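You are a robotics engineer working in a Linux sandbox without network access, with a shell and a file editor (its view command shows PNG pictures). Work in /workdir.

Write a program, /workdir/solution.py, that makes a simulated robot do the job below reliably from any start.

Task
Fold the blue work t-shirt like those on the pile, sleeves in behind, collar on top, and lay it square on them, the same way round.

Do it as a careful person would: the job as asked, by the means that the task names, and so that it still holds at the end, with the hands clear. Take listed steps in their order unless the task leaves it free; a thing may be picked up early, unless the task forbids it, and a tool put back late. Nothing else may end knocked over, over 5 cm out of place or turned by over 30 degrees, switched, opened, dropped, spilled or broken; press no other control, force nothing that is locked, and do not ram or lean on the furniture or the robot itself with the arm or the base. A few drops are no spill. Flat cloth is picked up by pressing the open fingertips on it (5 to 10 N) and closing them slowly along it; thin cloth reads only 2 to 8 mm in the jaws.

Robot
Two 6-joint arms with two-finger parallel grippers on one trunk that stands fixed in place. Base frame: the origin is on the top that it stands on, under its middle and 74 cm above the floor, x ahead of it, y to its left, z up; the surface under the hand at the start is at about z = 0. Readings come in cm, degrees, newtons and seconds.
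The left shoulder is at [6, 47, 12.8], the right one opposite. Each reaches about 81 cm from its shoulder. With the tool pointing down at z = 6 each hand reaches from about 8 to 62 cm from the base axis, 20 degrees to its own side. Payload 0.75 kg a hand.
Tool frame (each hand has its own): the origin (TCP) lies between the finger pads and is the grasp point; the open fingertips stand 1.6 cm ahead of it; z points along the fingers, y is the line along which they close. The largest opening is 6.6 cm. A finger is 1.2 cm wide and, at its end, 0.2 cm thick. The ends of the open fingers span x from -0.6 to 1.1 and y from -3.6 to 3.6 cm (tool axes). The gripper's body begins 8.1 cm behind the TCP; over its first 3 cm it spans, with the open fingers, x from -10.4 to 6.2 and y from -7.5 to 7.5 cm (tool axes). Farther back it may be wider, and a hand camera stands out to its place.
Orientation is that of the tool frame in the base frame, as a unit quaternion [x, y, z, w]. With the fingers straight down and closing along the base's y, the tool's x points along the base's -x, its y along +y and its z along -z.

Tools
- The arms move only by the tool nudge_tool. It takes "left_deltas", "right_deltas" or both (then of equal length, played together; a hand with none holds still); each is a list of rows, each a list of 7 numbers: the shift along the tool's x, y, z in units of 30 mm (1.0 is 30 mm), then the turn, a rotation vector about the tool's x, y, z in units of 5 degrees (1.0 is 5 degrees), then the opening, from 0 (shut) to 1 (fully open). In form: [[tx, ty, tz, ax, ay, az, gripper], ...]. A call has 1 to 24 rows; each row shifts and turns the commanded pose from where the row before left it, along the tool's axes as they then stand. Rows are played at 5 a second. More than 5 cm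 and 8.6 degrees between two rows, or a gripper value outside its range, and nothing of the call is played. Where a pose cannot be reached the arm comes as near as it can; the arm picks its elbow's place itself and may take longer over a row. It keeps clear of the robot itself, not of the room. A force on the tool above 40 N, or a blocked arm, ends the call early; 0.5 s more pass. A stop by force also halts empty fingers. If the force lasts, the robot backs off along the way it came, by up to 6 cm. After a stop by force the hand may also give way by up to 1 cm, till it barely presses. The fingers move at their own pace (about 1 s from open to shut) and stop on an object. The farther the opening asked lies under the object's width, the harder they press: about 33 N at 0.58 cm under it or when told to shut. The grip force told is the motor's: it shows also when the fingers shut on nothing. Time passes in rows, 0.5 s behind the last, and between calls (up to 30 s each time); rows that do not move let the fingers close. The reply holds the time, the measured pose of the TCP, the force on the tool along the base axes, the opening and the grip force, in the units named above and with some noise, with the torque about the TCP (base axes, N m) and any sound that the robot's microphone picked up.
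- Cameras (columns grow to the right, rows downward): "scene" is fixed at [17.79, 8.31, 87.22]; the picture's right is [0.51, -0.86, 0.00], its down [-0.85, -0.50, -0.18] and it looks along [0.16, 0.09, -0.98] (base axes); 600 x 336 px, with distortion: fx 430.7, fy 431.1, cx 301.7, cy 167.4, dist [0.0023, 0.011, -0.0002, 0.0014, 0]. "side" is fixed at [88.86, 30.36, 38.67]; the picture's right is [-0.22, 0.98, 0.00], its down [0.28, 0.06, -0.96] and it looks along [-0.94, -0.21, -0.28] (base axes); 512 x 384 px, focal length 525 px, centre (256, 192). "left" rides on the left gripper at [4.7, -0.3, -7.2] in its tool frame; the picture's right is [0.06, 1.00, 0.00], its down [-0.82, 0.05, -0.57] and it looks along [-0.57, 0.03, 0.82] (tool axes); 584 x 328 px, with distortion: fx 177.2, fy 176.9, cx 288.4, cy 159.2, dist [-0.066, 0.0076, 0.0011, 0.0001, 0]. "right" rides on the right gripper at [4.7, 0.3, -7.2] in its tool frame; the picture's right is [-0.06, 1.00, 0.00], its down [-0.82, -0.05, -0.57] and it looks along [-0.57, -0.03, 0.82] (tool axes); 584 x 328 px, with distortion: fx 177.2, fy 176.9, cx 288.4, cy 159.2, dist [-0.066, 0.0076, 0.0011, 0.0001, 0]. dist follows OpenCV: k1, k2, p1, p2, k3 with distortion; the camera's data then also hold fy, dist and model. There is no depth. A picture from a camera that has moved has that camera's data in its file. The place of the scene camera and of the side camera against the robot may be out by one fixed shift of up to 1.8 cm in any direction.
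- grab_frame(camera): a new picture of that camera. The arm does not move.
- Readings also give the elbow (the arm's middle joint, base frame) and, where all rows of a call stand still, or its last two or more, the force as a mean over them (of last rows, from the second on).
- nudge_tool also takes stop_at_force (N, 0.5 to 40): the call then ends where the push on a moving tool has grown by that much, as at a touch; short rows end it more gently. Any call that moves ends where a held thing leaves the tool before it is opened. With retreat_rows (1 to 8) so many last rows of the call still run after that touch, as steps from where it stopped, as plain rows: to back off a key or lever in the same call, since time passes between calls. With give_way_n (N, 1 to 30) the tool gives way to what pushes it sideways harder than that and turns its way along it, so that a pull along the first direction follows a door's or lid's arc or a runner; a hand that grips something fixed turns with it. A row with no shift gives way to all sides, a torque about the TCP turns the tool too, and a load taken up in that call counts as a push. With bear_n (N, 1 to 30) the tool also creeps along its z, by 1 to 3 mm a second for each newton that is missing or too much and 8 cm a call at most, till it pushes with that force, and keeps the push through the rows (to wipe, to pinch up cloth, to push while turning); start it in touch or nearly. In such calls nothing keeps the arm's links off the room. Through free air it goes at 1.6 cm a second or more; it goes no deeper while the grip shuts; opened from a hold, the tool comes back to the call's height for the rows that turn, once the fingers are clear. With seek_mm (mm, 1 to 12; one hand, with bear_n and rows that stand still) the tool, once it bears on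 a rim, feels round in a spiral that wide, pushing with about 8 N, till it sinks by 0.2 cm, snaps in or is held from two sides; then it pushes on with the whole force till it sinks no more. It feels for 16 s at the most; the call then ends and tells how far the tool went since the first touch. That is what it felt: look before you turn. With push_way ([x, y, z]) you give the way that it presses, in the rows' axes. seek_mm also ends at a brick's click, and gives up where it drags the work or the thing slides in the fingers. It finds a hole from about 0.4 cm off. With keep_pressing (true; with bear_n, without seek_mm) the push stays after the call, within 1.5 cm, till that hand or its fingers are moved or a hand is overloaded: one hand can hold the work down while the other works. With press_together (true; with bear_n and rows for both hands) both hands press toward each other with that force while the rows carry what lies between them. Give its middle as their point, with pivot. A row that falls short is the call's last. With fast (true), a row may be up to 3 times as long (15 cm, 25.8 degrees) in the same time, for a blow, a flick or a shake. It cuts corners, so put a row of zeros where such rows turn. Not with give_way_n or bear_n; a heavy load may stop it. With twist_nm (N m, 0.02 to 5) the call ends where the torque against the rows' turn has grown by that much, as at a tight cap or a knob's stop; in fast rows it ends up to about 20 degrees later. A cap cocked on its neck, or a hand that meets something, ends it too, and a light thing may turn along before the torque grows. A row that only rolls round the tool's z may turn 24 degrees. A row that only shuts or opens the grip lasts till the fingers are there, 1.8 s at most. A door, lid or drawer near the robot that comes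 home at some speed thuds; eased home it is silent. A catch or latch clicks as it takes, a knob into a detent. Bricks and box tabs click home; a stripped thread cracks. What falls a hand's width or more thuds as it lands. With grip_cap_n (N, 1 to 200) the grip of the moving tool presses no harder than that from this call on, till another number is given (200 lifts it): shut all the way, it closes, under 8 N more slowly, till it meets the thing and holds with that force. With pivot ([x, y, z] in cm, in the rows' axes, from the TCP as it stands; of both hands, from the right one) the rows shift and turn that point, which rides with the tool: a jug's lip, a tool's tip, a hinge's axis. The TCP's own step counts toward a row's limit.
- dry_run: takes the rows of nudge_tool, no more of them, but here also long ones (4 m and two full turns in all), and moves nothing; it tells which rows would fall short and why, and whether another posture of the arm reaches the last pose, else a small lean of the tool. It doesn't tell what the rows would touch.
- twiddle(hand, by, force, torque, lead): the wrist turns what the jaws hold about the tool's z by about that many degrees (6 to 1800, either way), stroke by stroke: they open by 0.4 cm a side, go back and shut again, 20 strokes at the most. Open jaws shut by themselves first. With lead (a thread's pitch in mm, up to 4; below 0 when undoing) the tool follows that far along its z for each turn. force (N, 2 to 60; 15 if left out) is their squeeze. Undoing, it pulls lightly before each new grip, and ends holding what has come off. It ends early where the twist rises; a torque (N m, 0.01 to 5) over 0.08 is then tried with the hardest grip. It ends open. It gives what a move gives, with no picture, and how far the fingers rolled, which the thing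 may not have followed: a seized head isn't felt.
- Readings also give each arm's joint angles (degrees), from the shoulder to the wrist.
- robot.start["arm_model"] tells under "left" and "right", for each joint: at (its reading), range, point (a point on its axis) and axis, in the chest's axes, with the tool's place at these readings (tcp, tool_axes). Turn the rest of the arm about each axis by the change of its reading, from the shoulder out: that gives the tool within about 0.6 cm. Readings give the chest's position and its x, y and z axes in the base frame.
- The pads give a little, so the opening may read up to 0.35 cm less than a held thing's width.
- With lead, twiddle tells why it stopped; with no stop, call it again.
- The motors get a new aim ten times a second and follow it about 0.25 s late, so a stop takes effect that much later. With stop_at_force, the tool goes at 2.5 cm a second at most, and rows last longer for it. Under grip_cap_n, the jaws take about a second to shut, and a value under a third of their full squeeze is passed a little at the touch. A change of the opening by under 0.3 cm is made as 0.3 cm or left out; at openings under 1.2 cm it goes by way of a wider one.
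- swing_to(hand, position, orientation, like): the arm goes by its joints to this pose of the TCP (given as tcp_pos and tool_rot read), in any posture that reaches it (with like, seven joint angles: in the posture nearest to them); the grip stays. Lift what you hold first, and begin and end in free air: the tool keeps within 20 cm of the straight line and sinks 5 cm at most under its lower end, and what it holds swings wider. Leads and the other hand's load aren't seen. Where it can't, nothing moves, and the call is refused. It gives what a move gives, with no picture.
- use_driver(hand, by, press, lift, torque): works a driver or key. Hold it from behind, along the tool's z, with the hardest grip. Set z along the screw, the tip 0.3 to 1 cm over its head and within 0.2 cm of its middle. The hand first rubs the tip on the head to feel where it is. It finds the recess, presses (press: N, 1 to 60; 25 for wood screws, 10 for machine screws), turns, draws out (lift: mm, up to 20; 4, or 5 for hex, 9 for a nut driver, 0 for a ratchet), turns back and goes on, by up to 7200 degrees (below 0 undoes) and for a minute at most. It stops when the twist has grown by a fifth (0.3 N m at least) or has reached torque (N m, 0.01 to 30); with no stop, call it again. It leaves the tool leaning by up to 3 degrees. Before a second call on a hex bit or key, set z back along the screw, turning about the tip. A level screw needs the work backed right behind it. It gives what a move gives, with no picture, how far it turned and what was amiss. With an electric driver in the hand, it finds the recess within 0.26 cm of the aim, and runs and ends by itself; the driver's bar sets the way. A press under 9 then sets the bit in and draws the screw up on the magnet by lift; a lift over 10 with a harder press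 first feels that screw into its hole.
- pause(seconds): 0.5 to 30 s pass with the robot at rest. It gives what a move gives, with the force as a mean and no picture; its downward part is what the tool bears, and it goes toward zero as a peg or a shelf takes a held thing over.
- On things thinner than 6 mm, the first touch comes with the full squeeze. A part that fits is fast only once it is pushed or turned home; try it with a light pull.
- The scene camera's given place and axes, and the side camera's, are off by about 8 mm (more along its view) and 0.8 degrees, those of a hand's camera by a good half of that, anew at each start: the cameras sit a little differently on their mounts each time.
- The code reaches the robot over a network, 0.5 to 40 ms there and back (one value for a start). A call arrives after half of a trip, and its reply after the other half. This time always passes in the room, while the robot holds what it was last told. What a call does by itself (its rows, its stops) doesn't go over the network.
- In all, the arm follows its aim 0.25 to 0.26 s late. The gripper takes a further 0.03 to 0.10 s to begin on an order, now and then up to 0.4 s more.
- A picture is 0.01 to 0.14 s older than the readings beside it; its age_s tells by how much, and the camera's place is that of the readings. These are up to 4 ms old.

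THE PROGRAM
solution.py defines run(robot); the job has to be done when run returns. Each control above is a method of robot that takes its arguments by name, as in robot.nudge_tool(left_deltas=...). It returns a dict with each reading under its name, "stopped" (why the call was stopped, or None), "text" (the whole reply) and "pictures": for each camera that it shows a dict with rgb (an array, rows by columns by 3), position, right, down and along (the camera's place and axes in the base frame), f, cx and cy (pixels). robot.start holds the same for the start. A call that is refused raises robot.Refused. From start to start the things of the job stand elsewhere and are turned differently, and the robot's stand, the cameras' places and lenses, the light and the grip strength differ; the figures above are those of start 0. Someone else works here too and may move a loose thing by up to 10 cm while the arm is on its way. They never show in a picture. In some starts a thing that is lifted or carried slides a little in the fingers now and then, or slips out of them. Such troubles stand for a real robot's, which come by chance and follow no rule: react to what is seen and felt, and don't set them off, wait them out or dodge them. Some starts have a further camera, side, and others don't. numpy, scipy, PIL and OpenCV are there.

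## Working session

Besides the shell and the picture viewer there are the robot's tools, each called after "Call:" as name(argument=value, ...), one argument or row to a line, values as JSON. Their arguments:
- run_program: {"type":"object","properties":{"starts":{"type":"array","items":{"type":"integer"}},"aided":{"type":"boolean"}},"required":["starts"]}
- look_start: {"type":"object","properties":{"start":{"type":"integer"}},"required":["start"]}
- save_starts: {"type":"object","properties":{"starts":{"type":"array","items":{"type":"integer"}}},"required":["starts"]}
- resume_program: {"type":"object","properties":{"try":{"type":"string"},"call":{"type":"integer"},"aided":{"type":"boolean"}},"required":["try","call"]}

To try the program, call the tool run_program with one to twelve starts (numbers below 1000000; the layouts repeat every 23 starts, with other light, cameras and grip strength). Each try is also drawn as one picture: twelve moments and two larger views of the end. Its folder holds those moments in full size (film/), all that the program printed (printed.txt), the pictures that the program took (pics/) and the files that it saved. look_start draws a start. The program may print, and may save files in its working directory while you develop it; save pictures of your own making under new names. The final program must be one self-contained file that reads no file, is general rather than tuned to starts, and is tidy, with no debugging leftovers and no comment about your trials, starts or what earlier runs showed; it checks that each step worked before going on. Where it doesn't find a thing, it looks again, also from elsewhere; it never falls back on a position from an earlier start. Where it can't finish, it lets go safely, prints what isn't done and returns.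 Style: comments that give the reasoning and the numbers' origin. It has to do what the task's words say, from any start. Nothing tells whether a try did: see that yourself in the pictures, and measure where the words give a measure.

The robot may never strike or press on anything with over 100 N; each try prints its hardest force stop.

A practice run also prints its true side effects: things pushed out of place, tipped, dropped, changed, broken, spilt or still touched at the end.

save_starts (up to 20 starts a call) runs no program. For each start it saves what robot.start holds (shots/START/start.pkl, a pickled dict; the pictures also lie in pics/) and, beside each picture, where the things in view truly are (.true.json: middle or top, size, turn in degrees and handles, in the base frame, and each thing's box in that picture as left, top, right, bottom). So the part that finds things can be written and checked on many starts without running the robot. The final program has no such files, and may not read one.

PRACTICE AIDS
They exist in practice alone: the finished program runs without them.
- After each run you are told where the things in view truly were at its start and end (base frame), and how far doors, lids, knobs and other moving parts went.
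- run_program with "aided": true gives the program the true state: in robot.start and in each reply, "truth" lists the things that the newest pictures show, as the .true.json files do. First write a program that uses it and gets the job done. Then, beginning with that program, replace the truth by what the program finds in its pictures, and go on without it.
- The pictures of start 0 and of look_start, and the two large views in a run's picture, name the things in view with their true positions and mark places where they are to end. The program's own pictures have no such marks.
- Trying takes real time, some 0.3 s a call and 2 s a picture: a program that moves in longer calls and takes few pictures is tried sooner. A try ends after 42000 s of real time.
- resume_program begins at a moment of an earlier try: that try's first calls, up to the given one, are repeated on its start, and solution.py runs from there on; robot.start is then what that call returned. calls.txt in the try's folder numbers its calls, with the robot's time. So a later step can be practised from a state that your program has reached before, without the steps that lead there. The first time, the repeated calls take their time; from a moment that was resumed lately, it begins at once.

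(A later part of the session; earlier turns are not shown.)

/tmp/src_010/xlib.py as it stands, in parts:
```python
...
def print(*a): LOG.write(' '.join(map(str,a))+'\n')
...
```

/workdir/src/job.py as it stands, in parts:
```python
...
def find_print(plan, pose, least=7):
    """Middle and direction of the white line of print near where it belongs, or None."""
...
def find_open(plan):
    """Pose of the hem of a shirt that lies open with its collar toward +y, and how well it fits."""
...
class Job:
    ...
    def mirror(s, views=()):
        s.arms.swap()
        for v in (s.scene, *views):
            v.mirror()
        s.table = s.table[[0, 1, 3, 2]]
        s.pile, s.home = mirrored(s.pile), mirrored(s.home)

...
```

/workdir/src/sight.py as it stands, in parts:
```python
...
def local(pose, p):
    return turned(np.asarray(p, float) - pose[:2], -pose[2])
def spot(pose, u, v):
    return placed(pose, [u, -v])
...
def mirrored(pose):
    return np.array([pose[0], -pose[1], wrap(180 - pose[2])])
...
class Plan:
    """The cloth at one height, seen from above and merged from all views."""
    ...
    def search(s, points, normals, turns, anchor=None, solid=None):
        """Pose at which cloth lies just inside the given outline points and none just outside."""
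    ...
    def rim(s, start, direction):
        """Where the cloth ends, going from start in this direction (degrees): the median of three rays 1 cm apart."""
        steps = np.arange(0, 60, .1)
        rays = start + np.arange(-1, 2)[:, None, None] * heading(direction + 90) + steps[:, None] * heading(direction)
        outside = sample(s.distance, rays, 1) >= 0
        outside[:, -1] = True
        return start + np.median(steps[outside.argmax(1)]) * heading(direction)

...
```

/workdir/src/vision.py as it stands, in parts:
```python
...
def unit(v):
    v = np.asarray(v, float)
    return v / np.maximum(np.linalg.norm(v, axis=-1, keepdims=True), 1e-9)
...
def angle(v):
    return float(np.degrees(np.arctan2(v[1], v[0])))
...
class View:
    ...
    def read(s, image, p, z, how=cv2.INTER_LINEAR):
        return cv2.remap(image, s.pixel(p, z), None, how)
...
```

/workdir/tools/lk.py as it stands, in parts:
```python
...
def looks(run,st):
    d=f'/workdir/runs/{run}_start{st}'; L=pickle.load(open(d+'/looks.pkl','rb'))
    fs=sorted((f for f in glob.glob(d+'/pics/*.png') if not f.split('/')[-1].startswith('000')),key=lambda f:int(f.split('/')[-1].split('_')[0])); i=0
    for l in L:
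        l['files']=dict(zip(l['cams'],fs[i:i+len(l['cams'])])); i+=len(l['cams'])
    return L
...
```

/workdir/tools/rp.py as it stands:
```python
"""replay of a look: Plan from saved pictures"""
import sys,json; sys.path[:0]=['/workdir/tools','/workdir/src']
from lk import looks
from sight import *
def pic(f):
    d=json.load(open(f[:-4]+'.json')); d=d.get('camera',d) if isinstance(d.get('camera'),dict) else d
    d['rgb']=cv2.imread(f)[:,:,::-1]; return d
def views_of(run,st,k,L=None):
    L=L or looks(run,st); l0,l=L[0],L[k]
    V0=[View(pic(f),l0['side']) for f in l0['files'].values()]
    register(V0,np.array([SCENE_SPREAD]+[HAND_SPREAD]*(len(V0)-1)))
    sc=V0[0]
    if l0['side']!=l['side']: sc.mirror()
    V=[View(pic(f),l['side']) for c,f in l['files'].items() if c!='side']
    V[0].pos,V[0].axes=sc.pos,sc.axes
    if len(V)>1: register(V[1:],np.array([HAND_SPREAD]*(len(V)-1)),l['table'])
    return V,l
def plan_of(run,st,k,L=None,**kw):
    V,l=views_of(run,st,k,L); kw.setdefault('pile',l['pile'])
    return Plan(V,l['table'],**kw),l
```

View /workdir/out/a.png

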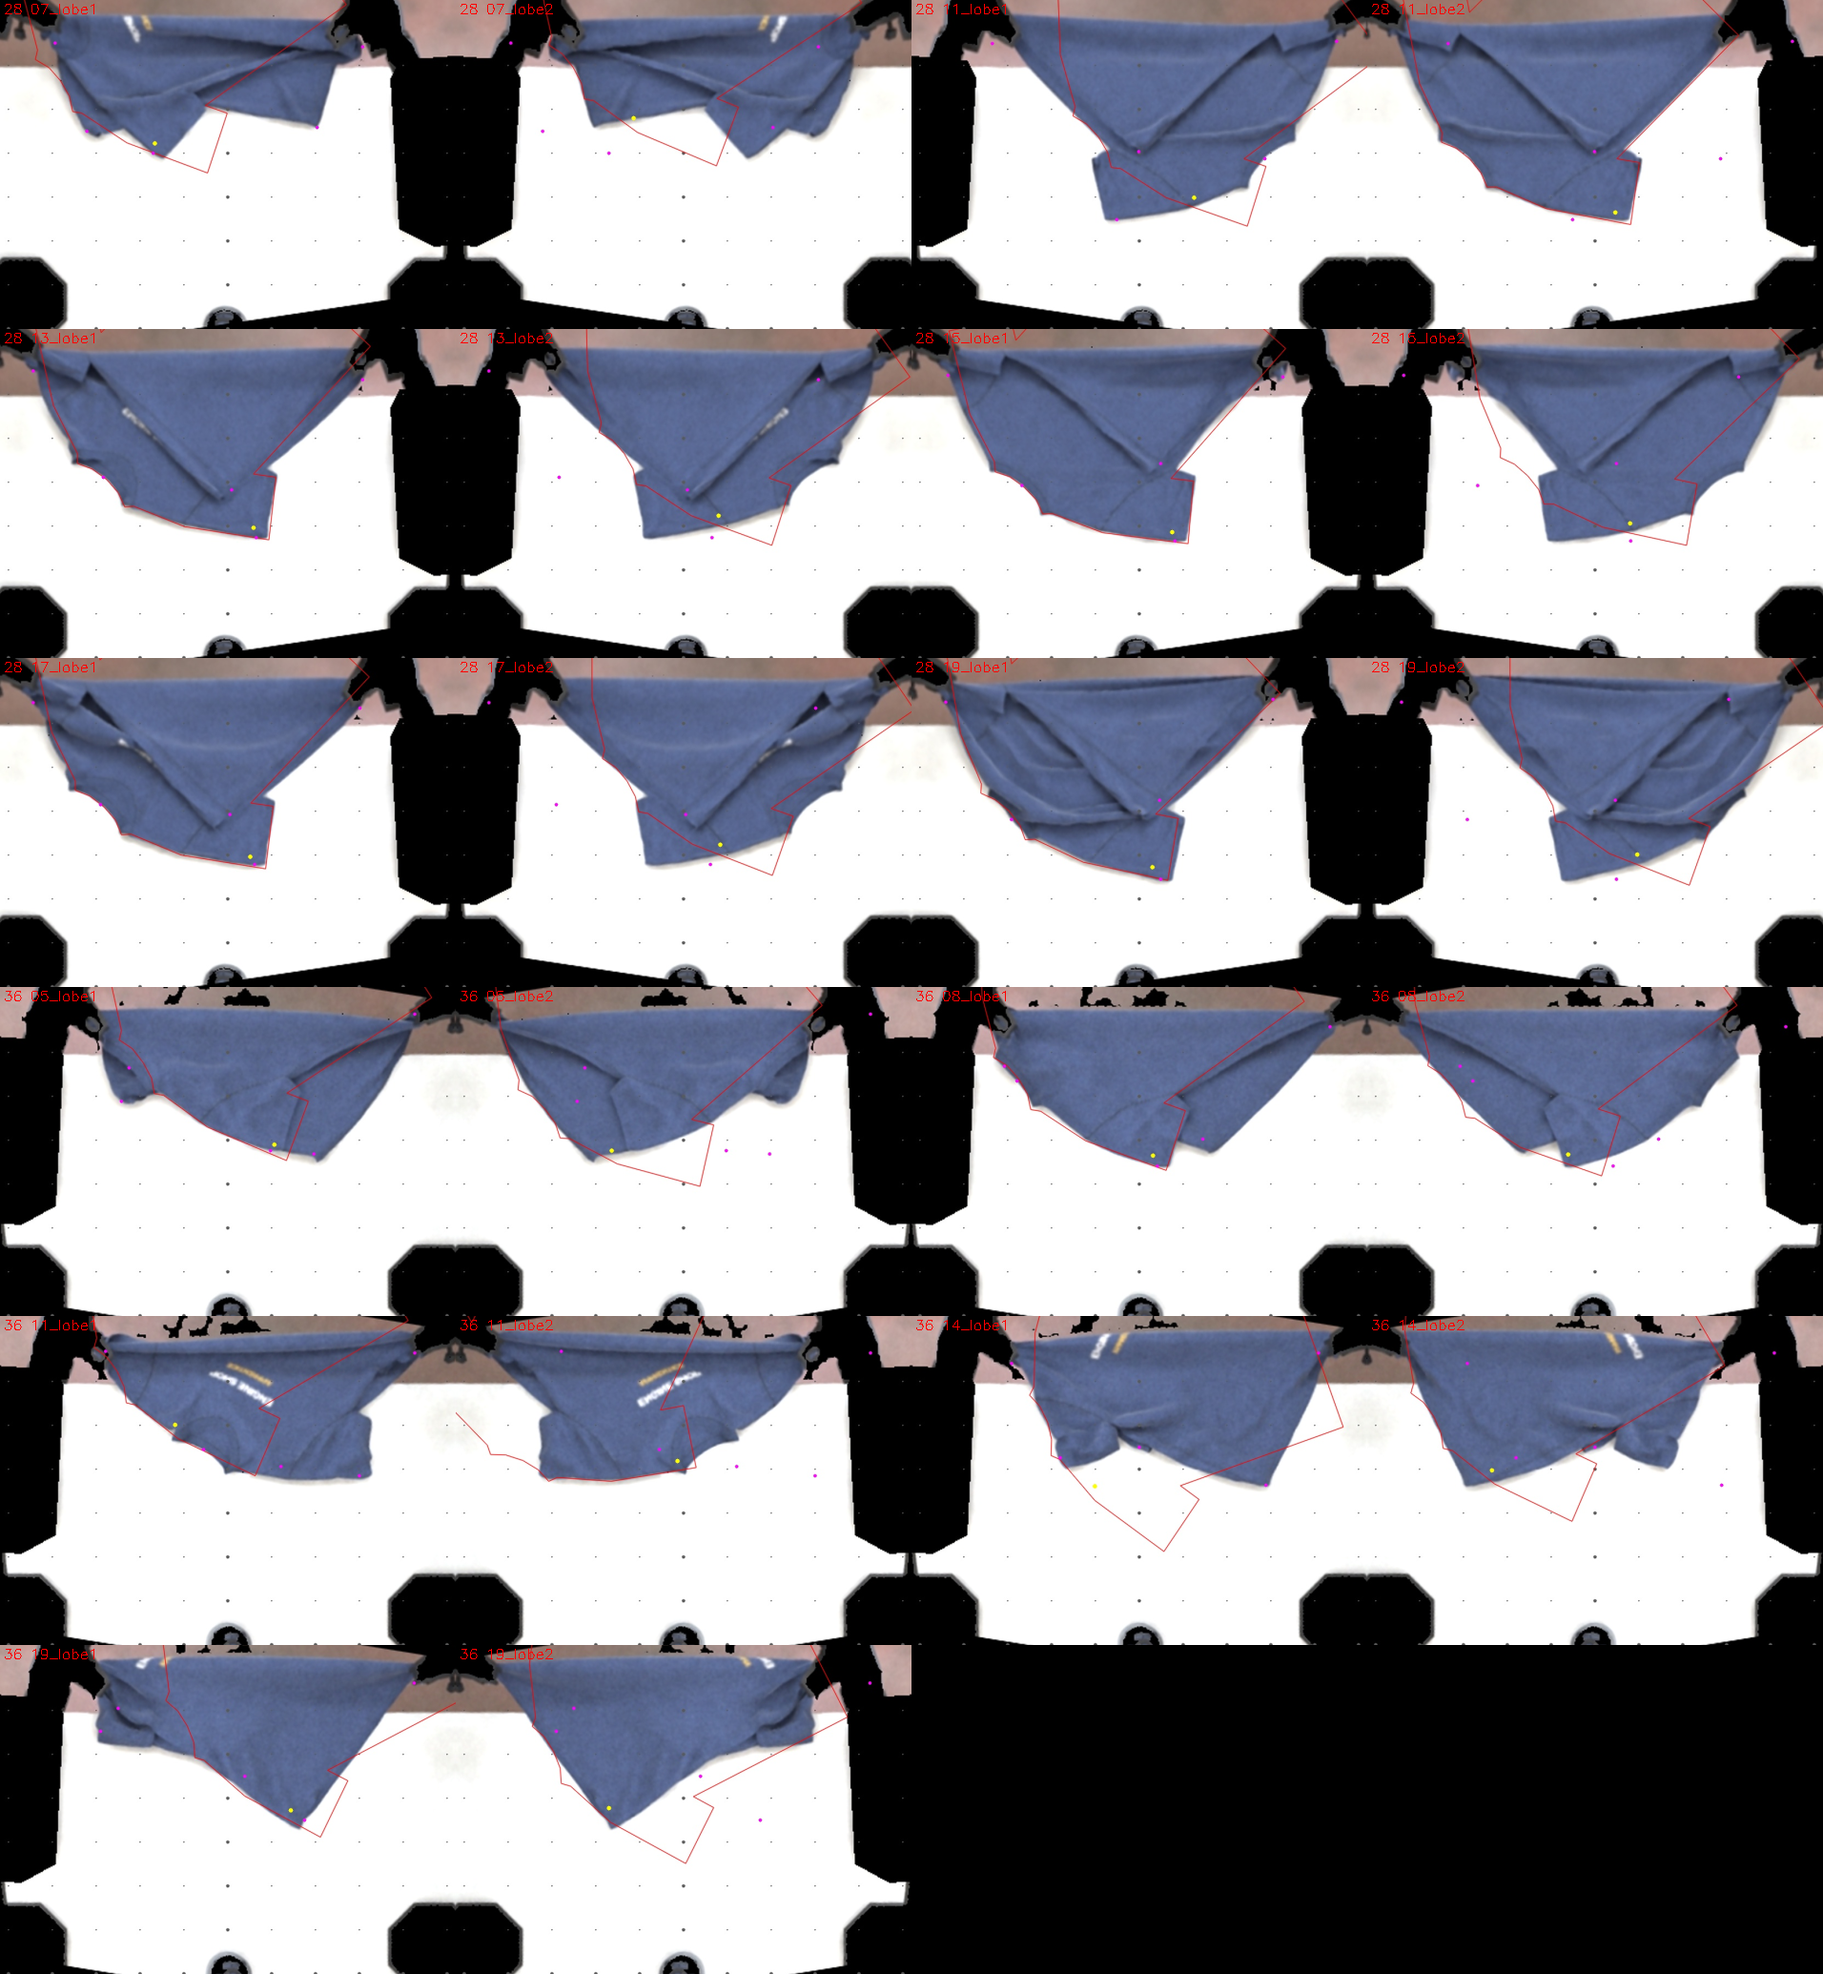

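```bash
cd /workdir && python3 tools/lk.py 023 end,final side 4 480 0,0.25,1,1 103 37 39 40 24 25 | tail -1; cp out/a.png out/b.png; diff <(sed -n '/def lay_on_pile/,/def flaw/p' bak/src_022/job.py) <(sed -n '/def lay_on_pile/,/def flaw/p' src/job.py) | head -40
```

```text
12
3c3
<         line, middle, held = s.rod(.8)
---
>         line, middle, held = s.rod()
6,7c6,7
<             return line(spot(goal, 0, v) + w * heading(turn - 90), PILE_TOP + z, turn, 8, lean)
<         out = heading(held - 90)
---
>             return line(spot(goal, 0, v) + w * heading(turn - 90), PILE_TOP + z, turn, .8, 8, lean)
>         lifted = [line(middle + out * heading(held - 90), z, held, .8, 8) for out, z in ((0, 10), (9, 40), (10, 56))]
9c9
<         a.go(line(middle, 10, held, 8), line(middle + 9 * out, 40, held, 8), line(middle + 10 * out, 56, held, 8), over(-10.5, 51), {'rows': 4}, step=4.5, ease=58.5)
---
>         a.go(*lifted, over(-7.3, 51), {'rows': 4}, step=4.5, ease=58.5)
12c12
<         a.go(over(12, 31), {'rows': 1}, step=3.5, ease=58.5)
---
>         a.go(over(13, 33), {'rows': 1}, step=3.5, ease=58.5)
15,16c15,16
<             a.go(over(2, 22, 10), over(-3.5, 11, 25), over(-9.3, 5, 32), over(-13.4, 2.8, 32), {'rows': 1}, step=3.5, ease=58.5)
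<         except Stopped as why:  # DBG
---
>             a.go(over(3, 23, 10), over(-3.3, 11.5, 25), over(-9.2, 5, 32), over(-13.2, 2.8, 32), {'rows': 1}, step=3.5, ease=58.5)
>         except Stopped as why:
17a18,19
>             if max(a.pose[h][2] for h in BOTH) > PILE_TOP + 6:
>                 raise
21,86c23
<     def inspect(s):
<         views = s.views()
<         plan = Plan(views, s.table, PILE_TOP + 1.5)
<         neck = s.neck_of_print(views, PILE_TOP + 2.5)
<         note('done', plan, [placed(s.pile, PILE.points)], pile=s.pile, neck=[] if neck is None else [*local(s.neck, neck[:2]), neck[2] - s.neck[2]])  # DBG
<         snap(s, 'end', ('side',))  # DBG
<         return views
< 
<     def recover(s):
<         """Leaves the shirt in N alone if the table is clear for it, else on the table."""
<         a = s.arms
<         held = [h for h in BOTH if a.holds(h)]
```

View /workdir/out/b.png

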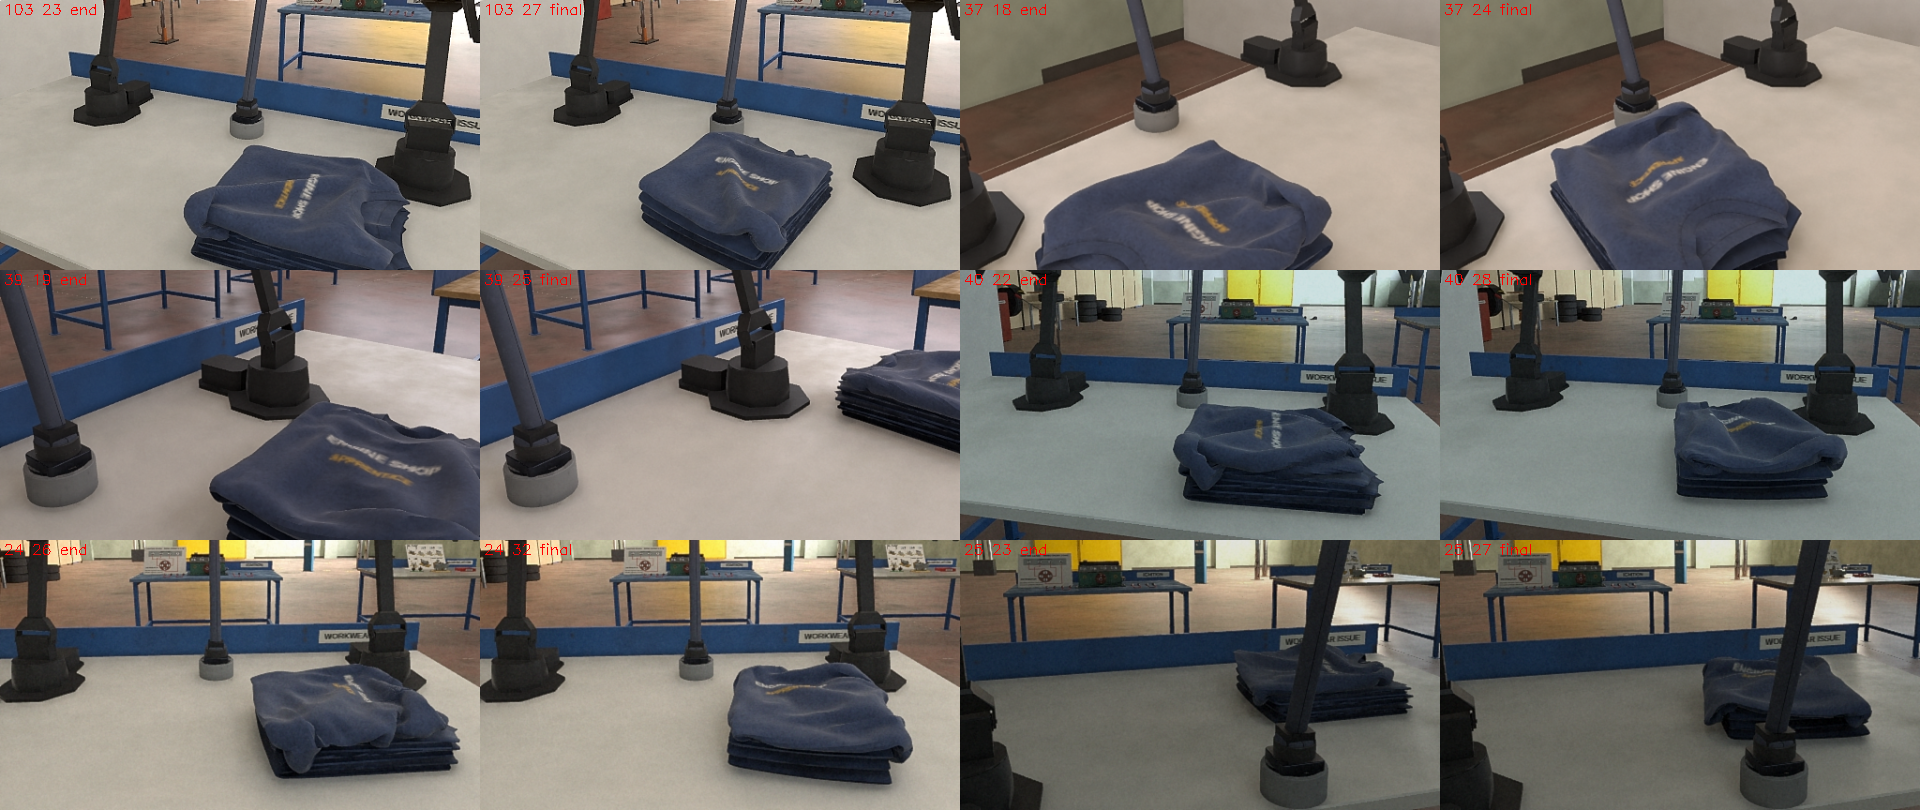

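```bash
cd /workdir && python3 - <<'E'
import re
s=open('tools/rp.py').read()
s=s.replace("L=L or looks(run,st); l0,l=L[0],L[k]","L=L or looks(run,st); l0,l=next(x for x in L if 'scene' in x['files']),L[k]")
open('tools/rp.py','w').write(s)
E
cat > tools/cl.py <<'E'
import sys,re,os; sys.path[:0]=['/workdir/tools','/workdir/src']; os.chdir('/tmp')
from rp import *
import job as J
for st in sys.argv[2:]:
    run=sys.argv[1]; L=looks(run,st); log=open(f'/workdir/runs/{run}_start{st}/log.txt').read()
    kd=[i for i,l in enumerate(L) if l['tag']=='doubled'][0]
    k=[i for i,l in enumerate(L[:kd]) if l['tag']=='tuck'][-1]
    V,l=views_of(run,st,k,L); job=J.Job.__new__(J.Job)
    dots=np.array(eval(re.findall(r"# %d tuck .*dots (.*)"%k,log)[-1]))
    for m in range(2):
        plan=Plan(V,l['table'] if m==0 else l['table'][[0,1,3,2]],pile=l['pile'] if m==0 else mirrored(l['pile'])); hem,hs,top,ts=J.find_open(plan)
        if hs>.75 and plan.area>2000: break
        [v.mirror() for v in V]
    ink=J.find_print(plan,hem); out=[]
    for side in (-1,1):
        a,b=spot(ink,14*side,-4),spot(hem,14*side,56); d=angle(a-b)
        t,e=plan.rim(a,d),plan.rim(b,d+180)
        n=unit(dots[1]-dots[0])[::-1]*[1,-1]; f=(dots[0]-t)@n/((e-t)@n)
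        out+=[np.linalg.norm(e-t),f*np.linalg.norm(e-t),(1-f)*np.linalg.norm(e-t)]
    V,l=views_of(run,st,kd,L); plan=Plan(V,l['table'],.7,l['pile'])
    pose=np.array(eval(re.search(r"# %d doubled \{'pose': (\[[^]]*\])"%kd,log)[1])); te=l['truth']['tee']; m=np.array([1,l['side']])
    ln=[np.linalg.norm(plan.rim(spot(pose,u,20),pose[2]+90)-plan.rim(spot(pose,u,20),pose[2]-90)) for u in (-14,0,14)]
    h=sorted([(local(pose,np.array(q[:2])*m)*[1,-1]).tolist() for q in te['own_corners'][:2]])
    hv=np.interp([-14,14],[h[0][0],h[1][0]],[h[0][1],h[1][1]])
    print(st,'swap' if L[k]['side']!=l['side'] or False else '    ','near',np.round(out[:3],1),'far',np.round(out[3:],1),'| doubled',np.round(ln,1),'hem v',hv.round(1),'ink',round(ink[2]-hem[2],1))
E
python3 tools/cl.py 023 24 25 27 103 37 39 40 41
```

```text
24      near [60.4 31.2 29.3] far [63.5 34.  29.5] | doubled [31.8 36.  33.9] hem v [13.5 13.8] ink -2.1
25 swap near [62.7 33.4 29.3] far [63.  33.5 29.5] | doubled [33.7 36.8 36.5] hem v [16.3 12.7] ink -1.6
27      near [62.8 33.2 29.6] far [62.7 33.2 29.5] | doubled [34.9 33.9 32.2] hem v [11.2  8.7] ink -1.6
103      near [60.9 31.2 29.7] far [63.5 34.  29.5] | doubled [31.6 34.6 34.3] hem v [5.6 9.7] ink 9.1
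37      near [59.6 30.4 29.2] far [62.9 33.3 29.5] | doubled [30.7 34.6 34.8] hem v [11.8 13.1] ink 4.9
39      near [63.5 33.6 29.9] far [64.6 35.1 29.5] | doubled [33.6 36.4 35.9] hem v [12.2 12.7] ink 2.8
40      near [64.1 34.2 29.8] far [63.6 34.  29.6] | doubled [32.2 34.9 35. ] hem v [10.4 11.7] ink 0.5
41 swap near [64.5 34.9 29.6] far [63.6 33.9 29.7] | doubled [36.6 37.7 35.4] hem v [17.6 11.9] ink 2.4
```

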